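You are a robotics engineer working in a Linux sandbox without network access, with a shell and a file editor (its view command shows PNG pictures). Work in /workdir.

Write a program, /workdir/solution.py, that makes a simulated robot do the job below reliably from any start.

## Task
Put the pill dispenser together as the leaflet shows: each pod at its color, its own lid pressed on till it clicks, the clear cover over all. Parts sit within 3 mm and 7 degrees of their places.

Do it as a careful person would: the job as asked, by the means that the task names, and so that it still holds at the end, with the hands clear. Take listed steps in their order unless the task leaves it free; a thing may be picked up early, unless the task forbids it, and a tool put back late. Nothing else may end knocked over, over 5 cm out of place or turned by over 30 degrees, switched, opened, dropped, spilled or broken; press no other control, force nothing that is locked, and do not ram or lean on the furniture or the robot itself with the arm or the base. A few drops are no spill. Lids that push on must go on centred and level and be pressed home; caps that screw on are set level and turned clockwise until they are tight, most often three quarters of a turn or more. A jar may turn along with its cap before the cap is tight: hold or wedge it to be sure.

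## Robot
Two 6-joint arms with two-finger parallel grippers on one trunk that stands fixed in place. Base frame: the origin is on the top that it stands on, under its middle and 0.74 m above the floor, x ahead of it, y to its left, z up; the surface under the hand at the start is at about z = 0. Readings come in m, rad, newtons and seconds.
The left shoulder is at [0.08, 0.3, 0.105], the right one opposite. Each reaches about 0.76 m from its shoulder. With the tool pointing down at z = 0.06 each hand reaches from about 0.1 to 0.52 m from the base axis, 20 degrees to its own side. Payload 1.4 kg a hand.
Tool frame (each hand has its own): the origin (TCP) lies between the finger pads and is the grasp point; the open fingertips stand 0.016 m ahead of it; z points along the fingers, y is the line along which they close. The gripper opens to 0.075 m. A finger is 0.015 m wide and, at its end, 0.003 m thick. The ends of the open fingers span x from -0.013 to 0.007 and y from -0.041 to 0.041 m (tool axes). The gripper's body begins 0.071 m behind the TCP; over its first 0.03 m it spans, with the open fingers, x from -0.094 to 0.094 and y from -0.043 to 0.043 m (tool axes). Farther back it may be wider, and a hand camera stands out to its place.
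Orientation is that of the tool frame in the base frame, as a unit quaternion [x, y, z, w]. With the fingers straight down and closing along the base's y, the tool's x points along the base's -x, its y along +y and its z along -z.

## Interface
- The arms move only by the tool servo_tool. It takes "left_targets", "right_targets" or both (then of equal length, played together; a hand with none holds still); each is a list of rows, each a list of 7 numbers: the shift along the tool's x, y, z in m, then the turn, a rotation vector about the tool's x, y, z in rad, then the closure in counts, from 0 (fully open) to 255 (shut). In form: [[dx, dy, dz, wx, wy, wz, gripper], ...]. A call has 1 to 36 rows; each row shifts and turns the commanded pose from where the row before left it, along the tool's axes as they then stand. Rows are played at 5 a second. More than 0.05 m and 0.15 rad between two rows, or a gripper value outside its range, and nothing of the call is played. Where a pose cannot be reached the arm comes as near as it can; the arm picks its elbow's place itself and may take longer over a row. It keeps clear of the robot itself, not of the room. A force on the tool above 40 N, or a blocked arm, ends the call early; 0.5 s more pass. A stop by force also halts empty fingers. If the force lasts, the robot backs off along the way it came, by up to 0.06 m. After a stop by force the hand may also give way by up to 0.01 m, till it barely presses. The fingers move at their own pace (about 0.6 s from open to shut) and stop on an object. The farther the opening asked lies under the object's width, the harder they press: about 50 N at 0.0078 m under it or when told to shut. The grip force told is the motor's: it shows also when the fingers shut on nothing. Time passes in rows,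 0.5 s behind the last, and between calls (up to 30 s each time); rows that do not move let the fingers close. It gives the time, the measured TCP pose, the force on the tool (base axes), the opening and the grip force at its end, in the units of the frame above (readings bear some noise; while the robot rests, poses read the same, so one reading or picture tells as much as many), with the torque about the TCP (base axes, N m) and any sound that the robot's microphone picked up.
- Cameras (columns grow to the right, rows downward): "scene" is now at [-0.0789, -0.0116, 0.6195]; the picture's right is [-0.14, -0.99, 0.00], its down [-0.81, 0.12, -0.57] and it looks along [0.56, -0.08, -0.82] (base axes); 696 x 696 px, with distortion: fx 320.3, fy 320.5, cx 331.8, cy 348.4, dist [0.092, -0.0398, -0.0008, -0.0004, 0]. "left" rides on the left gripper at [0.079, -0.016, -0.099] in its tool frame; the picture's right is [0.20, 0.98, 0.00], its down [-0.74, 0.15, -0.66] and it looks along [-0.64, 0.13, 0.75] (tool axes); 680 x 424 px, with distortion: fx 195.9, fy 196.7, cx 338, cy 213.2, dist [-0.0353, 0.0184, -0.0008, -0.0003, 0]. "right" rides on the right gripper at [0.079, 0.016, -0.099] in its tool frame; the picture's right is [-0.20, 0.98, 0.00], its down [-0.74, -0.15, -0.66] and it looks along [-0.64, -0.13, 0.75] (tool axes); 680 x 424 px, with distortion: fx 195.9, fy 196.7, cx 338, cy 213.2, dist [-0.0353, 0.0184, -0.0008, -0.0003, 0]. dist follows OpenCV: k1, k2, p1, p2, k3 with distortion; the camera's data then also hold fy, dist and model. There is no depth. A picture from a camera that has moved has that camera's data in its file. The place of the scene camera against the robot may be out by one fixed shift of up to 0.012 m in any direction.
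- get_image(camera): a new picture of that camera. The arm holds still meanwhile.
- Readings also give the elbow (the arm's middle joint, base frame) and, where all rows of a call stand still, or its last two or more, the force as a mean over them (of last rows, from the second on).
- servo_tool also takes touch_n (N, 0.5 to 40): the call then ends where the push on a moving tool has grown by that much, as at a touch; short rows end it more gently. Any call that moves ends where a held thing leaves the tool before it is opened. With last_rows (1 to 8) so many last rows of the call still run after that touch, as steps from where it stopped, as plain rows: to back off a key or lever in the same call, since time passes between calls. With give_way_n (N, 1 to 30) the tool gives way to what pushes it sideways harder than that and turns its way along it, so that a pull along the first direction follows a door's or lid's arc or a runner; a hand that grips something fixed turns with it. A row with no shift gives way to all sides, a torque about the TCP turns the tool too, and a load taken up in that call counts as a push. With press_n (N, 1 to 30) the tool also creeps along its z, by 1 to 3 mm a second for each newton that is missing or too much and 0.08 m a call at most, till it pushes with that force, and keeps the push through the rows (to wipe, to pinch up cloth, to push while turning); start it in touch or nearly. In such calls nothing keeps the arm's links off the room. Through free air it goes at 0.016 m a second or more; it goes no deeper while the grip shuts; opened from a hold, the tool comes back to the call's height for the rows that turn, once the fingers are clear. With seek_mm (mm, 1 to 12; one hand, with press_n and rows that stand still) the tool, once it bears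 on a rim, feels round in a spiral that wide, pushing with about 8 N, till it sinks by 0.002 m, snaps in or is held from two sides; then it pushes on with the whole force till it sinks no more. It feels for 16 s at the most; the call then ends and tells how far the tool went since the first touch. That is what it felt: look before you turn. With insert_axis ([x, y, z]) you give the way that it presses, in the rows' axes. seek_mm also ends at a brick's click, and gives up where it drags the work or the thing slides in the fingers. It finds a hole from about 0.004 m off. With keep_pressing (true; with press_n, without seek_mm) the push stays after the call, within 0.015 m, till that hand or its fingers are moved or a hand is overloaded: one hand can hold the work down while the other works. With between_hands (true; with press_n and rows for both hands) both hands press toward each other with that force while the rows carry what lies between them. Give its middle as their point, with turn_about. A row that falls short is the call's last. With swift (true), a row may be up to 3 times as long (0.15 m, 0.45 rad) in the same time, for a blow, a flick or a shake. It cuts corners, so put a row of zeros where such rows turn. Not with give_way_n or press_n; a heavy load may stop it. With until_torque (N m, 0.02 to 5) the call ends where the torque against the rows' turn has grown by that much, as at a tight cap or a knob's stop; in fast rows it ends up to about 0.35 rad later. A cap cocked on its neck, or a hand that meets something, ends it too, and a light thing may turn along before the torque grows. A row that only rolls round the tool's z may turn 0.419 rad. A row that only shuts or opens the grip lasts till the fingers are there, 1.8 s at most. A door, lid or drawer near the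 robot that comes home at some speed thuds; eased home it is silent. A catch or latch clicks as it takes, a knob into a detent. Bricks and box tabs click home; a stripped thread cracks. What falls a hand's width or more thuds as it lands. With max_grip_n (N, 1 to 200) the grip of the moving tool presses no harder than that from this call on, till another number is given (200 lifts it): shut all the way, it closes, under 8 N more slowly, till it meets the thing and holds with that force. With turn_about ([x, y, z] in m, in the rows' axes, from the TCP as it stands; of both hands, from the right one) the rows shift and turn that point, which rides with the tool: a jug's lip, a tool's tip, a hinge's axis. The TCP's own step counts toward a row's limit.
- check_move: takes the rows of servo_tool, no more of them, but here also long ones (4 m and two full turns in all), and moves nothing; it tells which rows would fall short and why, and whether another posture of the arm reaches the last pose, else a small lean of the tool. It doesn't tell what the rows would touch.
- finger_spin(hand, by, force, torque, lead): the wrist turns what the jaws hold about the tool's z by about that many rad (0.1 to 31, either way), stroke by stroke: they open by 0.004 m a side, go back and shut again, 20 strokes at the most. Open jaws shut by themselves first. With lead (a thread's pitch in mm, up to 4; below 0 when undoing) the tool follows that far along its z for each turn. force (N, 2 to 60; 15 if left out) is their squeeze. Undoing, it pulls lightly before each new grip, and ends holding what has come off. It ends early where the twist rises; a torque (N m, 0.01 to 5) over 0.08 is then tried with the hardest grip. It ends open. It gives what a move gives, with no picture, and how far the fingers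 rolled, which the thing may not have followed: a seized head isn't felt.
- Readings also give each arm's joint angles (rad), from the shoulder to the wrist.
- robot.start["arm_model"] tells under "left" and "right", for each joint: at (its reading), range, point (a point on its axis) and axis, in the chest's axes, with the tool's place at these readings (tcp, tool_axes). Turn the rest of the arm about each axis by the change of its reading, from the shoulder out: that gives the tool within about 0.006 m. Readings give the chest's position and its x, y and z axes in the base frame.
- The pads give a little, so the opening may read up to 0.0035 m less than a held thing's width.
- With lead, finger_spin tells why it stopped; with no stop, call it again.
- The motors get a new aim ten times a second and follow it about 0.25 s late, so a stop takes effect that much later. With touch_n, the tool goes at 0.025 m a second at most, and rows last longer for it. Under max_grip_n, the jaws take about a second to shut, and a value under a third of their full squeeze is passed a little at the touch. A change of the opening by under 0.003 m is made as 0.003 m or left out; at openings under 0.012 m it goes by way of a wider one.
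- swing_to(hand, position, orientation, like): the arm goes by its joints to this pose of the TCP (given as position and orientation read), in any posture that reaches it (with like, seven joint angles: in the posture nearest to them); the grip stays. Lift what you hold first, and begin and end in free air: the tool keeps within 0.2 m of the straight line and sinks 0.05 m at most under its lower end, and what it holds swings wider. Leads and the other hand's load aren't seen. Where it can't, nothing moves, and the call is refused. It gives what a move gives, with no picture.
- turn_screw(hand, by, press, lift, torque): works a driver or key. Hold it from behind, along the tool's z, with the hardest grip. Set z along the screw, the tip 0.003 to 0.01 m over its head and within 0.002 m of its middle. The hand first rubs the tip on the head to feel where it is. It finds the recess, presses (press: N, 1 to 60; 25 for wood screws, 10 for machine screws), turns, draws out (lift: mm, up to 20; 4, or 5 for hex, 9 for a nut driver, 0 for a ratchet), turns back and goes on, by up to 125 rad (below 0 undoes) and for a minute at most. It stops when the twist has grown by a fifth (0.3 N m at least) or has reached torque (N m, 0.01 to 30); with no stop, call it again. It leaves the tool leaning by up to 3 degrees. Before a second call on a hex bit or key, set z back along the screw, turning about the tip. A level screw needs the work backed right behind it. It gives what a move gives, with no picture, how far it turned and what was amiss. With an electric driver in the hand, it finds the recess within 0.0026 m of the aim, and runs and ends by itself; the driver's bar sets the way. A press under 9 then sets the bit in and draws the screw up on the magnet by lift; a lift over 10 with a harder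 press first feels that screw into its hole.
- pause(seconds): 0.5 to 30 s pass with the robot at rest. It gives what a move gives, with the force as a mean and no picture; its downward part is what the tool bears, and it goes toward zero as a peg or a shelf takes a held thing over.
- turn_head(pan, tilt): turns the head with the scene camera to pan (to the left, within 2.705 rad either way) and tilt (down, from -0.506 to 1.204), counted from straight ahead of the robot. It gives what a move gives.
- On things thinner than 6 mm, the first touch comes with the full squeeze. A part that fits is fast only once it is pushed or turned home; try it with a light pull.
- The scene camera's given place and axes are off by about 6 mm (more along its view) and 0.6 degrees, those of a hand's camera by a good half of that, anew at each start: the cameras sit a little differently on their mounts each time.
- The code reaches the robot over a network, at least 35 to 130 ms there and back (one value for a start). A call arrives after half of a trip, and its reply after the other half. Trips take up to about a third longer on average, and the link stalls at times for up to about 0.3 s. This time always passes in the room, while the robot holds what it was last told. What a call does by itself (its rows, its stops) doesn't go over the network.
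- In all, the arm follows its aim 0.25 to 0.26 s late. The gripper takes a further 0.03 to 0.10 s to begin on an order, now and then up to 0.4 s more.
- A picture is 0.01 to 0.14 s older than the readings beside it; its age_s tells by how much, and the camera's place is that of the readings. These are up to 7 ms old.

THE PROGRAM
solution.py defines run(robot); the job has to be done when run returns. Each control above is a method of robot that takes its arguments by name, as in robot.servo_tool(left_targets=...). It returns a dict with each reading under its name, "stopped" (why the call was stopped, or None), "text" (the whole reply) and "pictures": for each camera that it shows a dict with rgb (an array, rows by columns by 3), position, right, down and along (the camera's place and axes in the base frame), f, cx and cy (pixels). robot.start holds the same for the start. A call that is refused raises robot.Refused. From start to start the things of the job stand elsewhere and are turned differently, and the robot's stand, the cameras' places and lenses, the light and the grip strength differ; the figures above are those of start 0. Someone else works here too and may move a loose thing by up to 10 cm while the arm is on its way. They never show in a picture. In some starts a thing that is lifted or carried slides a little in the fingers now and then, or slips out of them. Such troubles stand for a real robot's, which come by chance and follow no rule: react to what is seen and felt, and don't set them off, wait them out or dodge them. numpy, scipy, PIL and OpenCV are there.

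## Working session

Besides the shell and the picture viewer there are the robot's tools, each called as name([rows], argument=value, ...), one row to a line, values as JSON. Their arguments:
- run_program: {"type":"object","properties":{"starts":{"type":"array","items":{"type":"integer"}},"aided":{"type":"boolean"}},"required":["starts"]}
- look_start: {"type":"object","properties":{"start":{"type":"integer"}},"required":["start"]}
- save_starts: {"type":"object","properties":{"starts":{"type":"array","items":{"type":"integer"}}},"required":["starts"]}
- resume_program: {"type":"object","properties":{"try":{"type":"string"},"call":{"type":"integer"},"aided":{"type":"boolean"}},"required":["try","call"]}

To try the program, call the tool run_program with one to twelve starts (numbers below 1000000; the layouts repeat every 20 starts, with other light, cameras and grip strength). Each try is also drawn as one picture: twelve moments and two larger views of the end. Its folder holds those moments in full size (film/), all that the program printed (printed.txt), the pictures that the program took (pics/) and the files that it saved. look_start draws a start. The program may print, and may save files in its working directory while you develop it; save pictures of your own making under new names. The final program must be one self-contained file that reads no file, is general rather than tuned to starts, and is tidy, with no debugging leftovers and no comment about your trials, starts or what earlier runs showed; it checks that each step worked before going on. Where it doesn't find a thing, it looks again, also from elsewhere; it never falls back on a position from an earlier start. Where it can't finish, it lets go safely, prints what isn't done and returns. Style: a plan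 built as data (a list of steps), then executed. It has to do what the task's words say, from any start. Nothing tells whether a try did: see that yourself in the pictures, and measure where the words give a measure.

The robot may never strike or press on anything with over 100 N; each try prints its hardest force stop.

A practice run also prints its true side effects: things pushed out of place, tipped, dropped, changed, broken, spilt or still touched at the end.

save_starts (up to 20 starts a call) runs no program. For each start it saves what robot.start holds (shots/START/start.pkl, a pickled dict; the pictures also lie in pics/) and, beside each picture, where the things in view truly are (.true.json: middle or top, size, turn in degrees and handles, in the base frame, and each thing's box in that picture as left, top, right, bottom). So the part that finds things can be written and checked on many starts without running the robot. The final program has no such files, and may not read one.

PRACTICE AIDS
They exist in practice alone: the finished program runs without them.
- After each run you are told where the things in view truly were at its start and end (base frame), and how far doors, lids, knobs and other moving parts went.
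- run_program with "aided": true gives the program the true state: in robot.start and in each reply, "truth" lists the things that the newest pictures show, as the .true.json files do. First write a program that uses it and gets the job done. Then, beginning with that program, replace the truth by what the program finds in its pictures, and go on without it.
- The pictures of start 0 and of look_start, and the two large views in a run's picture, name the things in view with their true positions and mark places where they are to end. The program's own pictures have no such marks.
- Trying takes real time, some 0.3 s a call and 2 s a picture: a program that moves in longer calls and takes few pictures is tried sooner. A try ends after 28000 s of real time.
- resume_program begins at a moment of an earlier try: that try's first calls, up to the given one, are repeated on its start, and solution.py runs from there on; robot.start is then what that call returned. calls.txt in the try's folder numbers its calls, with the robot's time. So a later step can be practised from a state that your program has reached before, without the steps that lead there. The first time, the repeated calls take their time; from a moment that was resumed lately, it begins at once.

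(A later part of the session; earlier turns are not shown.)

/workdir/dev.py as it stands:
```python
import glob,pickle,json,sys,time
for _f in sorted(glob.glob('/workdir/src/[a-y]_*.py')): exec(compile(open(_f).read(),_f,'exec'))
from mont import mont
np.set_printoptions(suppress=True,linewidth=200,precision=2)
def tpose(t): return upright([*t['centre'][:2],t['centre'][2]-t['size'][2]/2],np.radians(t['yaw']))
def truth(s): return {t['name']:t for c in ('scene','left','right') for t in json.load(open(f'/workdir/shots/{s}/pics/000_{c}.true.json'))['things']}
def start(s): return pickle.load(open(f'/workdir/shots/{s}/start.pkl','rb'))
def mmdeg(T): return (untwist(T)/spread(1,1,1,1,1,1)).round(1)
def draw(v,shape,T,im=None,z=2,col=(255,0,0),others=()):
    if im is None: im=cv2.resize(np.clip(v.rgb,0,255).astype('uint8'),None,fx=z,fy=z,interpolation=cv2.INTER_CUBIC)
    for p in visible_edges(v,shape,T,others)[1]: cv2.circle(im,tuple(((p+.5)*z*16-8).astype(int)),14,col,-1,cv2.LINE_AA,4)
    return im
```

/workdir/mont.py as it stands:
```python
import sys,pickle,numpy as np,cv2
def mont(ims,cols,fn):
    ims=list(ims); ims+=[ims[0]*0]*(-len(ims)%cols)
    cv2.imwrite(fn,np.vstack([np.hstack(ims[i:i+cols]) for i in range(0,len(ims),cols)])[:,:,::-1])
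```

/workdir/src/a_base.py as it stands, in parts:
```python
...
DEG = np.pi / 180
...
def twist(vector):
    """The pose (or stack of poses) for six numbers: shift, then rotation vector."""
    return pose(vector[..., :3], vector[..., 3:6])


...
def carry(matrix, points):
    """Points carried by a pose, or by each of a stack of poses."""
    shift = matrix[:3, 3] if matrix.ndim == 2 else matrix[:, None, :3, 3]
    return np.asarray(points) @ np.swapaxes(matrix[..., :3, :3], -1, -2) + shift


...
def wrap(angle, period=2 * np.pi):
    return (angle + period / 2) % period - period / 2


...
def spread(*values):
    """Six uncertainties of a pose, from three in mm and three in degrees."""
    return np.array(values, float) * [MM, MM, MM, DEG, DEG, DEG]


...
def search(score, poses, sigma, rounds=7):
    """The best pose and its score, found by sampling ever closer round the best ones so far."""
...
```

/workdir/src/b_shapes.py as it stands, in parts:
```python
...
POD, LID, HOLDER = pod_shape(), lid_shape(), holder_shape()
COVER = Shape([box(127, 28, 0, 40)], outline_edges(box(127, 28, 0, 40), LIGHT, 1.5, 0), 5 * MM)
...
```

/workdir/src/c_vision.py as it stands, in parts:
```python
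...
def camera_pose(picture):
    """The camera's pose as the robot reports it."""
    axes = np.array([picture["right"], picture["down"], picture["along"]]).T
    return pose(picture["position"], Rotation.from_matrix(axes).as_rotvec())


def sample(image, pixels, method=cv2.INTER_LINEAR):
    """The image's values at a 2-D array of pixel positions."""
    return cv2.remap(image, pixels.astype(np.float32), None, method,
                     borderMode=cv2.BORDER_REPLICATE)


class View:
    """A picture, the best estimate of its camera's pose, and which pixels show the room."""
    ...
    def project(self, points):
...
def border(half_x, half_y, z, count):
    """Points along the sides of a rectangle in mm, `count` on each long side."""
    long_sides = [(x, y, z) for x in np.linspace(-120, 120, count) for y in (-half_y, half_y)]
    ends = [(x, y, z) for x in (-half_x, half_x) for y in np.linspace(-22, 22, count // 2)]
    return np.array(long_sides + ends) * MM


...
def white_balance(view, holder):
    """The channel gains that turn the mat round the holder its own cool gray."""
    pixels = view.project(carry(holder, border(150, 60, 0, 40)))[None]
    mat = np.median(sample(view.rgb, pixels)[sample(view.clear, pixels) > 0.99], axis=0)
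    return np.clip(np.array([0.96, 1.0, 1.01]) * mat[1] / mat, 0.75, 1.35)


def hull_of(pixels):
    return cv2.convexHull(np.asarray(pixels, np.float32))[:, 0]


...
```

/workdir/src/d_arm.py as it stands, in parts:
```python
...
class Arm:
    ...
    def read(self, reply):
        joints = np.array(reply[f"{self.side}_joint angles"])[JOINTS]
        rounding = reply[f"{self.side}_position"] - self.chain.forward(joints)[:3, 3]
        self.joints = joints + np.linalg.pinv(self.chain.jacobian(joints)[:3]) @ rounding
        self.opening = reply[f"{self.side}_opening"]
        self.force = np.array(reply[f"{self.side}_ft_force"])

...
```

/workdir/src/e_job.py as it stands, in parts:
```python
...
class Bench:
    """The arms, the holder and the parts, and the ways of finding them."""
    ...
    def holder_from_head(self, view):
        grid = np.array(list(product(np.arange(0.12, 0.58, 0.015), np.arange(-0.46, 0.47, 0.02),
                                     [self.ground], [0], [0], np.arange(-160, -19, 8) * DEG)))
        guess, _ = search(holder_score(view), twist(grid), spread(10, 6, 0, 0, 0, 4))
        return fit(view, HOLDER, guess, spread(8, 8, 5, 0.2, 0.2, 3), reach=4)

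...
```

View /workdir/v/a.png

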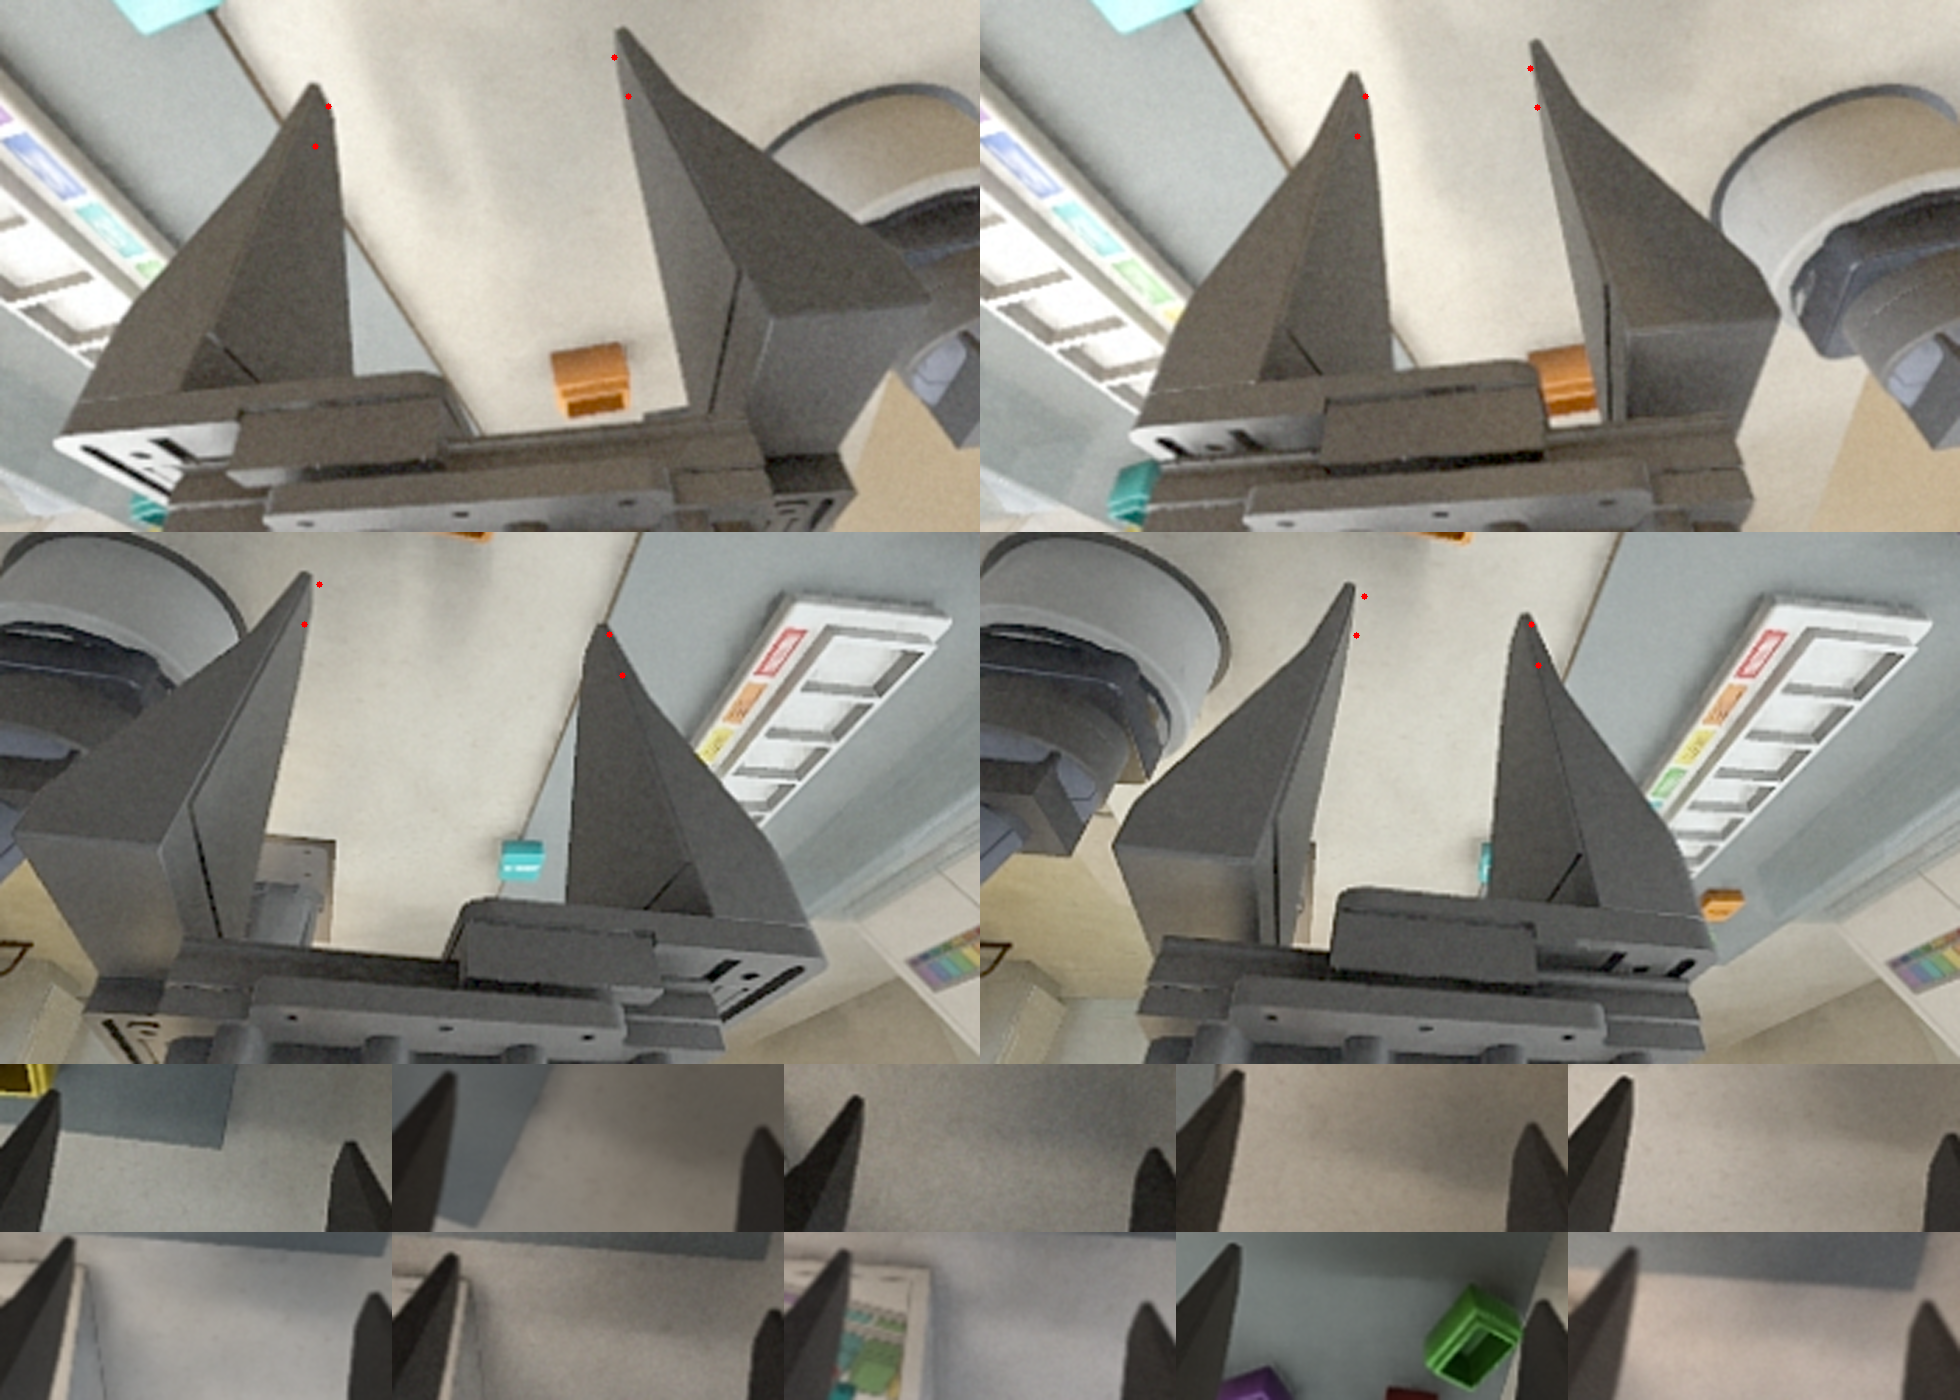

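```bash
cd /workdir && rm -f v/*.png && cat > c0.py <<'E'
exec(open('dev.py').read())
def note(*a): pass
class R: pass
H={}
for s in range(20):
    r=R(); r.start=start(s); b=Bench(r); p=r.start['pictures']['scene']; v=View(p,camera_pose(p))
    m=b.holder_from_head(v); H[s]=m.pose
pickle.dump(H,open('holders.pkl','wb'))
E
python3 c0.py; cat > c1.py <<'E'
exec(open('dev.py').read())
ims=[]; H=pickle.load(open('holders.pkl','rb'))
for s in range(20):
    st=start(s); t=truth(s).get('dispenser cover'); p=st['pictures']['scene']; v=View(p,camera_pose(p))
    c=v.project(carry(H[s],[[0,.12,.02]]))[0].astype(int)
    im=np.asarray(p['rgb'])[c[1]-40:c[1]+40,c[0]-75:c[0]+75]
    ims.append(cv2.resize(im,None,fx=1.8,fy=1.8,interpolation=cv2.INTER_CUBIC))
    if t: print(s,mmdeg(H[s]),t['centre'],t['yaw'],t['tilt'],mmdeg(inv(H[s])@tpose(t)))
mont(ims,4,'v/a.png')
E
python3 c1.py
```

```text
0 [330.9 -36.9   8.    0.1  -0.1 -85.6] [0.46, -0.034, 0.026] -86.0 0 [  6.9 128.9  -2.3  -0.1  -0.   -0.4]
1 [ 329.   -44.    -2.3    0.    -0.1 -102.7] [0.443, -0.076, 0.02] -102.0 0 [  6.1 118.2   2.1  -0.1   0.    0.7]
2 [310.4 -56.   -3.8   0.2   0.1 -77. ] [0.441, -0.042, 0.019] -78.0 0 [ 15.8 130.4   2.6  -0.1  -0.2  -1. ]
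3 [ 324.4 -110.6    0.2    0.2    0.   -93.1] [0.47, -0.099, 0.018] -107.0 0 [-19.5 144.8  -2.5  -0.1  -0.2 -13.9]
4 [ 315.2 -122.7   -0.     0.1   -0.1  -84.6] [0.429, -0.103, 0.017] -85.0 0 [ -8.9 115.1  -3.3  -0.1  -0.   -0.4]
5 [332.7  -3.5  -1.1   0.2  -0.  -76.9] [0.455, 0.032, 0.017] -77.0 0 [ -6.9 127.1  -2.2  -0.1  -0.1  -0.1]
6 [315.1  12.8   8.6   0.2  -0.  -81.1] [0.431, 0.018, 0.022] -81.0 0 [ 12.9 115.3  -6.9  -0.1  -0.1   0.1]
7 [285.7  29.1   0.3   0.   -0.1 -83.8] [0.387, 0.063, 0.019] 96.0 0 [-22.8 104.3  -1.5   0.1   0.1 179.8]
8 [290.  278.4   4.7   0.2  -0.1 -86.2] [0.429, 0.262, 0.021] 84.0 0 [ 25.5 137.6  -4.1  -0.1   0.3 170.2]
9 [306.7   3.7  -3.5   0.1  -0.1 -85.6] [0.419, 0.021, 0.016] -85.0 0 [ -8.6 113.3  -0.8  -0.1  -0.    0.6]
10 [285.6  47.7   8.3   0.1  -0.2 -81.8] [0.398, 0.064, 0.025] -82.0 0 [ -0.2 113.6  -3.6  -0.1   0.1  -0.2]
11 [276.3 -51.7   9.8   0.1  -0.1 -95.7] [0.416, -0.05, 0.025] 93.0 0 [ -15.6  138.8   -5.2   -0.    -0.2 -171.3]
12 [307.2 -57.9  -2.6   0.2  -0.  -82. ] [0.426, -0.048, 0.02] -82.0 0 [  6.7 119.    2.2  -0.2  -0.1  -0. ]
13 [302.7  11.5  11.6   0.1  -0.2 -78.7] [0.432, 0.008, 0.025] 119.0 0 [  28.7  126.1   -7.    -0.1   -0.2 -162.3]
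14 [ 304.9  -87.    -2.     0.1   -0.1 -100.1] [0.409, -0.111, 0.017] -100.0 0 [  5.4 106.7  -1.3  -0.2  -0.    0.1]
15 [251.9 -88.2   0.5   0.1  -0.1 -89.7] [0.357, -0.084, 0.022] -79.0 0 [ -3.7 105.1   1.3  -0.1   0.   10.7]
16 [ 324.5 -127.7   -6.4    0.2    0.   -77. ] [0.43, -0.089, 0.02] -71.0 0 [-14.  111.5   6.1  -0.1  -0.1   6. ]
17 [343.9 -27.7   5.8   0.1  -0.1 -76.5] [0.464, 0.003, 0.023] -77.0 0 [ -1.8 123.9  -3.1  -0.1   0.   -0.5]
18 [307.  -38.1  -7.7   0.2   0.  -85.2] [0.453, -0.024, 0.016] -84.0 0 [ -1.9 146.7   3.5  -0.1  -0.1   1.2]
19 [277.9   9.9  11.9   0.1  -0.1 -81.2] [0.403, 0.017, 0.019] -82.0 0 [ 12.1 124.6 -13.1  -0.1  -0.   -0.8]
```

View /workdir/v/a.png

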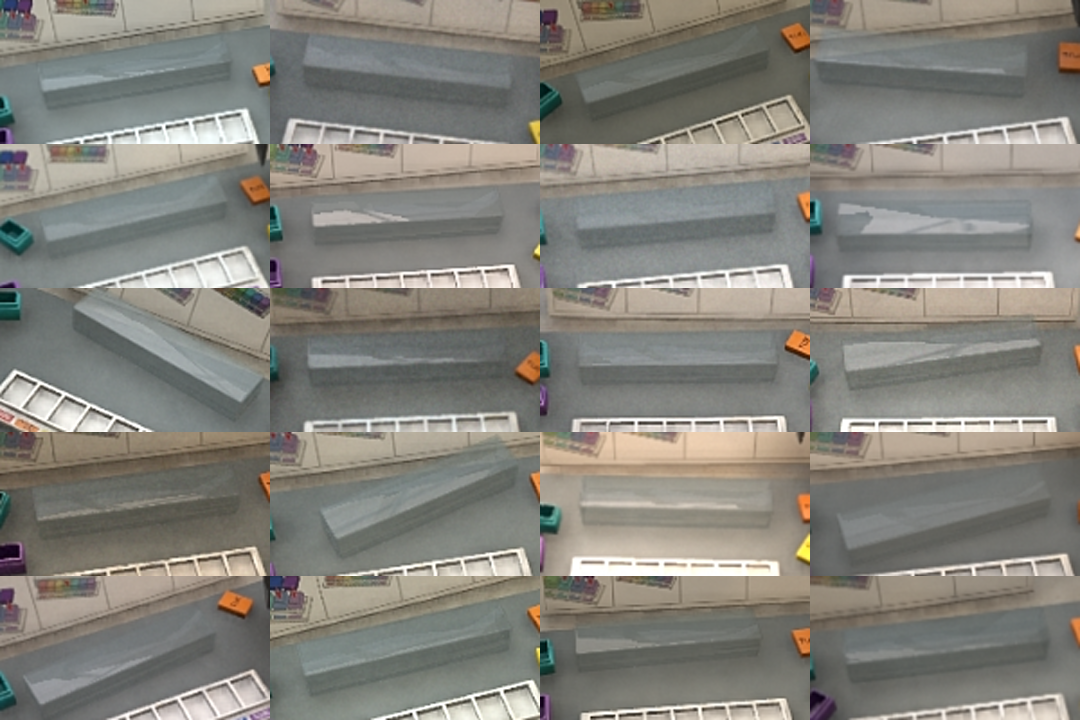

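```bash
cd /workdir && cat > c2.py <<'E'
exec(open('dev.py').read())
L=pickle.load(open('runs/004_start0/log.pkl','rb'))
print(type(L),len(L), type(L[0]), (L[0].keys() if isinstance(L[0],dict) else [type(x) for x in L[0]]))
E
python3 c2.py; cat xlib.py | head -40; ls runs/004_start0/pics | head -50 | tr '\n' ' '
```

```text
<class 'list'> 21 <class 'dict'> dict_keys(['stopped', 'text', 'taken', 'pictures', 'tag', 'cmd', 'last'])
import numpy as np, pickle, time
from scipy.spatial.transform import Rotation as Rot
LOG=[]
def down(yaw=0.,pitch=0.):
    return Rot.from_euler('z',yaw).as_matrix()@Rot.from_euler('y',-pitch).as_matrix()@np.diag([-1.,1,-1])
class A:
    def __init__(s,robot,side):
        s.r=robot; s.side=side; s.take(robot.start); s.cp,s.cR=s.p.copy(),s.R.copy(); s.g=0
    def take(s,o):
        s.o=o; s.p=np.array(o[s.side+'_position']); s.R=Rot.from_quat(o[s.side+'_orientation']).as_matrix()
    def rows(s,p,R,v=0.04,w=0.14):
        rv=Rot.from_matrix(s.cR.T@R).as_rotvec(); d=np.array(p)-s.cp
        n=max(1,int(np.ceil(max(np.linalg.norm(d)/v,np.linalg.norm(rv)/w))))
        out=[];Rc=s.cR
        for i in range(n):
            out.append([*(Rc.T@d/n),*(rv/n),s.g]); Rc=Rc@Rot.from_rotvec(rv/n).as_matrix()
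        return [[float(x) for x in r] for r in out]
    def go(s,p,R=None,v=0.04,hold=0,**k):
        R=s.cR if R is None else R
        rows=s.rows(p,R,v)+[[0,0,0,0,0,0,s.g]]*hold
        o=s.r.servo_tool(**{s.side+'_targets':rows},**k); s.take(o); s.cp=np.array(p,float); s.cR=R
        s.say(); return o
    def say(s):
        o=s.o
        print(s.side,'t',o['t'],'cmd',s.cp.round(4),'err mm',((s.p-s.cp)*1e3).round(1),'deg',np.degrees(Rot.from_matrix(s.R@s.cR.T).as_rotvec()).round(1),'F',o[s.side+'_ft_force'],'open',o[s.side+'_opening'],o[s.side+'_grip_force'],o['stopped'],list(o['pictures']))
    def pic(s,tag='',cam=None):
        o=s.r.get_image(camera=cam or s.side); o['tag']=tag; o['cmd']=(s.cp,s.cR); o['last']={k:v for k,v in s.o.items() if k!='pictures'}; LOG.append(o); return o
def save(): pickle.dump(LOG,open('log.pkl','wb'))
000_left.json 000_left.png 000_right.json 000_right.png 000_scene.json 000_scene.png 002_left.json 002_left.png 004_left.json 004_left.png 007_left.json 007_left.png 009_left.json 009_left.png 012_left.json 012_left.png 014_left.json 014_left.png 016_left.json 016_left.png 019_left.json 019_left.png 021_left.json 021_left.png 025_right.json 025_right.png 027_right.json 027_right.png 029_right.json 029_right.png 032_right.json 032_right.png 034_right.json 034_right.png 037_right.json 037_right.png 039_right.json 039_right.png 042_right.json 042_right.png 044_right.json 044_right.png 047_right.json 047_right.png 049_right.json 049_right.png 051_right.json 051_right.png 
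```

```bash
cd /workdir && cat > c2.py <<'E'
exec(open('dev.py').read())
L=pickle.load(open('runs/004_start0/log.pkl','rb'))
for i,o in enumerate(L): print(i,o['tag'],list(o['pictures']),o['cmd'][0])
mont([np.asarray(list(L[i]['pictures'].values())[0]['rgb']) for i in (6,15,17,18)],2,'v/a.png')
E
python3 c2.py
```

```text
0  ['left'] [0.36 0.14 0.09]
1  ['left'] [0.36 0.14 0.06]
2  ['left'] [0.42 0.15 0.06]
3  ['left'] [0.4  0.15 0.06]
4  ['left'] [0.36 0.11 0.06]
5  ['left'] [0.33 0.06 0.06]
6  ['left'] [0.33 0.02 0.06]
7  ['left'] [0.35 0.06 0.06]
8  ['left'] [0.39 0.06 0.07]
9  ['right'] [ 0.34 -0.1   0.1 ]
10  ['right'] [ 0.34 -0.05  0.06]
11  ['right'] [ 0.39 -0.05  0.07]
12  ['right'] [ 0.39 -0.13  0.05]
13  ['right'] [ 0.34 -0.13  0.06]
14  ['right'] [ 0.34 -0.05  0.06]
15  ['right'] [ 0.44 -0.05  0.1 ]
16  ['right'] [ 0.48 -0.12  0.08]
17  ['right'] [ 0.45 -0.12  0.08]
18  ['right'] [ 0.45 -0.05  0.16]
19  ['right'] [ 0.54 -0.03  0.16]
20  ['right'] [ 0.56 -0.1   0.09]
```

View /workdir/v/a.png

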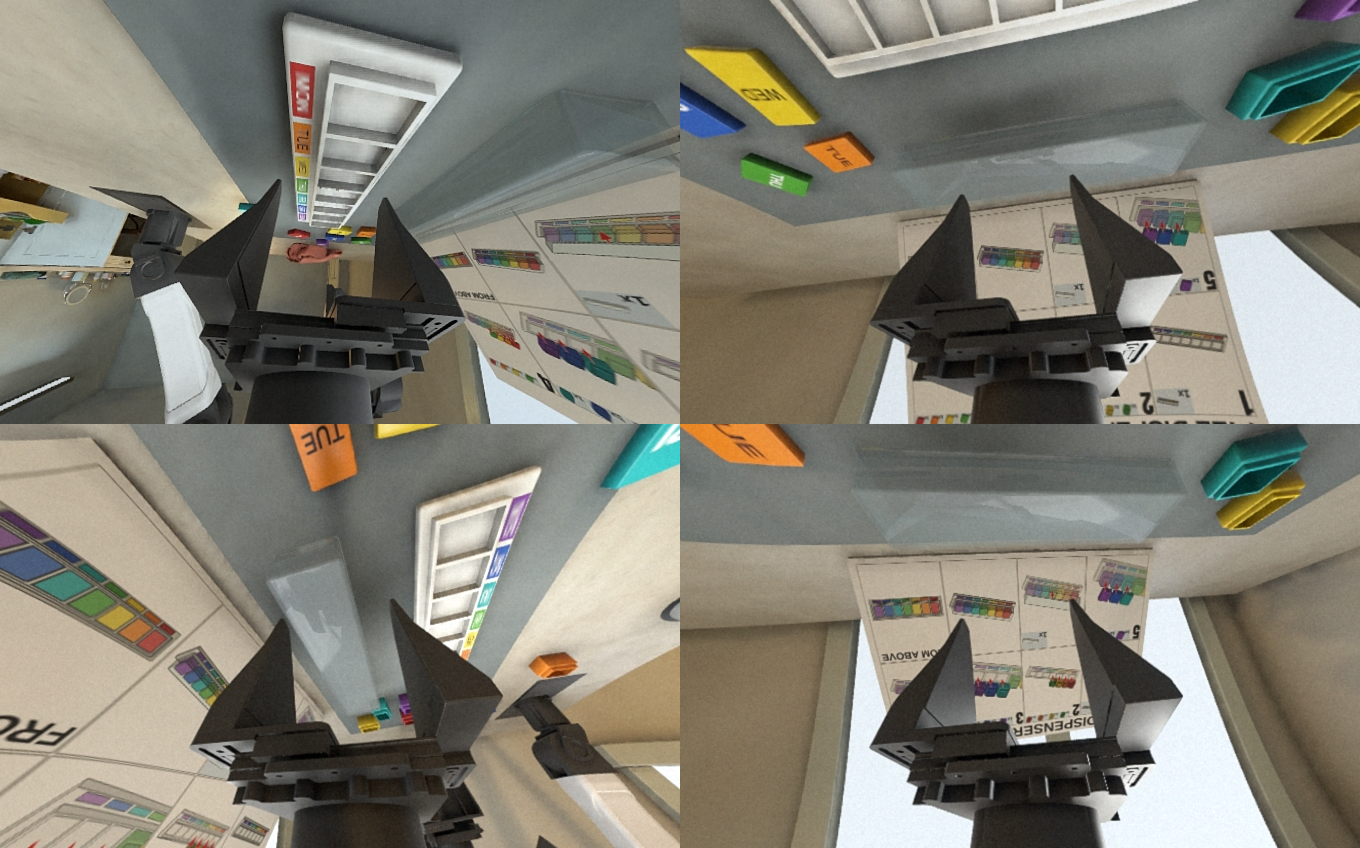

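```bash
cd /workdir && cat > c3.py <<'E'
exec(open('dev.py').read())
H=pickle.load(open('holders.pkl','rb'))
def cover_score(view, others=(), widths=(3,6)):
    light = np.log(cv2.GaussianBlur(view.rgb[..., 1:].mean(2), (0, 0), 0.6) + 10)
    clear = view.clear * (view.saturation < 0.35)
    for shape, place in others:
        cv2.fillConvexPoly(clear, np.round(hull_of(view.project(carry(place, shape.corners)))).astype(np.int32), 0)
    clear=cv2.erode(clear,np.ones((5,5)))
    inside=np.concatenate([border(127-d,28-d,40,12) for d in widths]); outside=np.concatenate([border(127+d,28+d,40,12) for d in widths])
    def score(poses):
        a,b=view.project(carry(poses,inside)),view.project(carry(poses,outside))
        c=sample(light,a)-sample(light,b)
        votes=np.maximum(np.tanh(c/0.06),FLOOR)*sample(clear,a)*sample(clear,b)
        votes=votes.reshape(len(poses),len(widths),-1).mean(1)
        sides=np.stack([votes[:,0:24:2].mean(1),votes[:,1:24:2].mean(1),votes[:,24:30].mean(1),votes[:,30:].mean(1)],1)
        return sides.mean(1)
    return score
for FLOOR in (-0.2,):
  ims=[]
  for s in range(20):
    st=start(s); t=truth(s).get('dispenser cover'); p=st['pictures']['scene']; v=View(p,camera_pose(p)); v=View(p,camera_pose(p),white_balance(v,H[s]))
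    t0=time.time()
    grid=np.array(list(product(np.arange(-.14,.141,.008),np.arange(0.05,.24,.006),[0],[0],[0],np.arange(-45,46,4)*DEG)))
    sc=cover_score(v,[(HOLDER,H[s])]); P=H[s]@twist(grid)
    g,val=search(sc,P,spread(4,3,0,0,0,2))
    far=P[norm(P[:,:3,3]-g[:3,3],axis=1)>0.025]; g2,v2=search(sc,far,spread(2,2,0,0,0,1))
    e=mmdeg(inv(g)@tpose(t)); e[5]=wrap(e[5],180)
    print(s,round(val,2),round(v2,2),e[[0,1,5]],mmdeg(inv(g)@g2)[[0,1,5]],mmdeg(inv(H[s])@g)[[0,1,5]],round(time.time()-t0,1))
    c=v.project(carry(H[s],[[0,.12,.02]]))[0].astype(int)
    im=cv2.resize(np.asarray(p['rgb']),None,fx=2,fy=2)
    for q in v.project(carry(g,COVER.corners)): cv2.circle(im,tuple((q*2+.5).round().astype(int)),2,(255,0,0),-1)
    ims.append(im[2*c[1]-60:2*c[1]+60,2*c[0]-140:2*c[0]+140])
mont(ims,4,'v/a.png')
E
python3 c3.py
```

```text
0 0.59 0.55 [  6.7 -72.4   1. ] [ -3.3 -74.6   6.4] [  2.  201.4  -1.4] 0.5
1 0.82 0.68 [  7.8 -12.    0.1] [30.  78.4 -2. ] [ -1.8 130.1   0.6] 0.4
2 0.74 0.58 [18.4 11.4 -0.1] [ 5.6 84.   1.5] [ -2.8 119.3  -0.9] 0.4
3 0.81 0.74 [-59.2 -63.8 -13.6] [-66.7 -71.5 -14.1] [ 40.1 208.2  -0.3] 0.4
4 0.75 0.68 [-8.  -4.8 -0.5] [80.8 87.9  2.7] [ -0.9 120.    0.1] 0.4
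5 0.59 0.6 [-21.9 -81.7  -1.3] [-138.3   21.3  -14.2] [ 13.4 209.2   1.2] 0.4
6 0.61 0.56 [  2.3 -96.9  -5.7] [-143.5   15.2  -12.5] [  0.7 211.5   5.8] 0.4
7 0.65 0.6 [ -82.  -130.4    6.3] [-66.1 -21.1   6.8] [ 73.5 224.6  -6.5] 0.4
8 0.89 0.6 [ 5.7 -9.2 -0.9] [71.7 88.7  9.2] [ 21.3 147.6  -8.9] 0.4
9 0.71 0.62 [ -5.  -18.1   1.6] [-135.4   73.7    3.1] [ -3.2 131.3  -1. ] 0.4
10 0.62 0.58 [ 2.8 -7.1 -0.6] [44.7 85.8 -2.2] [ -3.  120.7   0.4] 0.4
11 0.66 0.65 [-118.8  -68.5    7.6] [-109.9  -76.5    8.1] [101.8 209.7   1.1] 0.4
12 0.81 0.68 [ 9.4 -3.2  0.1] [139.8  82.3 -13.1] [ -2.6 122.2  -0.1] 0.4
13 0.66 0.59 [ 7.8 -4.8 -0.2] [-105.   118.5  -22.9] [ 19.8 128.3  17.9] 0.4
14 0.73 0.71 [ -45.4 -103.1   -4.3] [-22.2  -2.2  -2.6] [ 42.9 213.    4.4] 0.4
15 0.83 0.73 [1.7 3.  0.3] [ 57.2  93.  -11.1] [ -4.9 101.9  10.5] 0.4
16 0.74 0.64 [9.2 5.2 0.2] [156.6  96.9  -5.2] [-22.6 105.3   5.8] 0.4
17 0.58 0.57 [-0.4 -4.6 -1.9] [23.7 80.6  6.3] [ -1.5 128.6   1.4] 0.4
18 0.7 0.69 [-133.4  -86.1   12.1] [-144.   -94.7   11.9] [145.3 206.2 -10.8] 0.4
19 0.63 0.6 [ 71.1 -84.8  -2.9] [-48.   -0.5  -0.6] [-62.  206.8   2. ] 0.4
```

```bash
cd /workdir && cat > c3.py <<'E'
exec(open('dev.py').read())
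H=pickle.load(open('holders.pkl','rb'))
def cover_score(view, others=(), widths=(3,6)):
    soft=np.log(cv2.GaussianBlur(view.rgb, (0, 0), 0.6) + 10)
    light = soft[...,1:].mean(2); blue=cv2.GaussianBlur(soft[...,2]-soft[...,0],(0,0),1.0)
    veil=light+KB*blue
    clear = view.clear * (view.saturation < 0.35)
    for shape, place in others:
        cv2.fillConvexPoly(clear, np.round(hull_of(view.project(carry(place, shape.corners)))).astype(np.int32), 0)
    clear=cv2.erode(clear,np.ones((5,5)))
    inside=np.concatenate([border(127-d,28-d,40,12) for d in widths]); outside=np.concatenate([border(127+d,28+d,40,12) for d in widths])
    def score(poses):
        a,b=view.project(carry(poses,inside)),view.project(carry(poses,outside))
        c=sample(veil,a)-sample(veil,b)
        votes=np.maximum(np.tanh(c/0.06),-.2)*sample(clear,a)*sample(clear,b)+np.clip(sample(blue,a)/.05,-1,0)
        votes=votes.reshape(len(poses),len(widths),-1).mean(1)
        sides=np.stack([votes[:,0:24:2].mean(1),votes[:,1:24:2].mean(1),votes[:,24:30].mean(1),votes[:,30:].mean(1)],1)
        return sides.mean(1)
    score.l=light; score.b=blue
    return score
for KB in (2,):
  ims=[]
  for s in range(20):
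    st=start(s); t=truth(s).get('dispenser cover'); p=st['pictures']['scene']; v=View(p,camera_pose(p)); v=View(p,camera_pose(p),white_balance(v,H[s]))
    t0=time.time()
    grid=np.array(list(product(np.arange(-.14,.141,.008),np.arange(0.05,.24,.006),[0],[0],[0],np.arange(-45,46,4)*DEG)))
    sc=cover_score(v,[(HOLDER,H[s])]); P=H[s]@twist(grid)
    g,val=search(sc,P,spread(4,3,0,0,0,2))
    far=P[norm(P[:,:3,3]-g[:3,3],axis=1)>0.025]; g2,v2=search(sc,far,spread(2,2,0,0,0,1))
    e=mmdeg(inv(g)@tpose(t)); e[5]=wrap(e[5],180)
    print(s,round(val,2),round(v2,2),e[[0,1,5]],mmdeg(inv(g)@g2)[[0,1,5]],mmdeg(inv(H[s])@g)[[0,1,5]],round(time.time()-t0,1))
    c=v.project(carry(H[s],[[0,.12,.02]]))[0].astype(int)
    for A,sc_,mid in((sc.l,400,None),(sc.b,900,0.03)):
        A=A[c[1]-30:c[1]+30,c[0]-70:c[0]+70]; A=np.clip((A-(np.median(A) if mid is None else mid))*sc_+128,0,255).astype('uint8')
        ims.append(np.dstack([A]*3))
mont(ims,8,'v/a.png')
E
python3 c3.py
```

```text
0 0.76 0.61 [ 7.8  5.1 -0.3] [-86.8  -2.1   1.5] [ -0.9 123.9  -0. ] 0.5
1 0.96 0.63 [ 7.4 -4.5  1.4] [37.5 -1.4 -1. ] [ -1.3 122.8  -0.6] 0.4
2 0.97 0.57 [18.5  7.8 -1. ] [-89.   -1.9   4.3] [ -2.7 122.6  -0. ] 0.4
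3 0.9 0.55 [ 4.4 10.2  0.3] [ -4.1 -19.1  11.2] [-26.2 136.  -14.2] 0.4
4 0.97 0.61 [-8.1 -8.2 -0.6] [-17.7   0.8   0.4] [ -0.8 123.3   0.1] 0.4
5 0.8 0.65 [-4.2  4.6 -0.4] [-19.7   1.2  -2.6] [ -2.6 122.6   0.3] 0.4
6 0.87 0.65 [14.2 -8.3 -0.3] [-80.8   0.3  -0.9] [ -1.4 123.5   0.4] 0.4
7 0.75 0.59 [-3.4  1.2  0.5] [45.7  2.1 -3.2] [-19.4 103.1  -0.7] 0.4
8 0.98 0.57 [ 5.  -9.3 -0.7] [43.6  0.2  0.3] [ 22.1 147.5  -9.1] 0.4
9 0.96 0.7 [ -7.  -11.3   1.6] [-21.4  -2.5   0.9] [ -1.4 124.4  -1. ] 0.4
10 0.9 0.7 [  1.2 -12.2  -0.6] [-19.6  -3.2   1.2] [ -1.5 125.8   0.4] 0.4
11 0.73 0.61 [-7.5 10.3  0.8] [-74.9   2.8  -2.2] [ -6.8 129.6   7.9] 0.4
12 0.96 0.7 [ 9.3 -4.7  0.2] [-12.5   1.2  -1.3] [ -2.6 123.8  -0.2] 0.5
13 0.89 0.68 [ 8.7 -4.1  0.2] [-43.8   3.6  -2.8] [ 19.1 127.4  17.5] 0.4
14 0.87 0.66 [  8.9 -18.7   0.2] [-79.8  -4.3   3.7] [ -3.5 125.4  -0.1] 0.4
15 0.94 0.65 [ 1.7  1.7 -0.6] [ 0.  18.2 -8.4] [ -5.  103.1  11.3] 0.4
16 0.93 0.51 [13.8  2.7 -1.4] [-97.5  -2.6   1.1] [-27.4 107.1   7.4] 0.4
17 0.83 0.61 [ 0.8  0.3 -1. ] [-21.1  -2.   -1. ] [ -2.7 123.6   0.5] 0.4
18 0.9 0.61 [11.5  8.4 -0.4] [-70.5  -0.5   1.1] [-13.2 138.    1.6] 0.4
19 0.84 0.57 [17.9 -0.7 -0.5] [24.3 -2.9 -2.3] [ -5.8 125.4  -0.3] 0.4
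```

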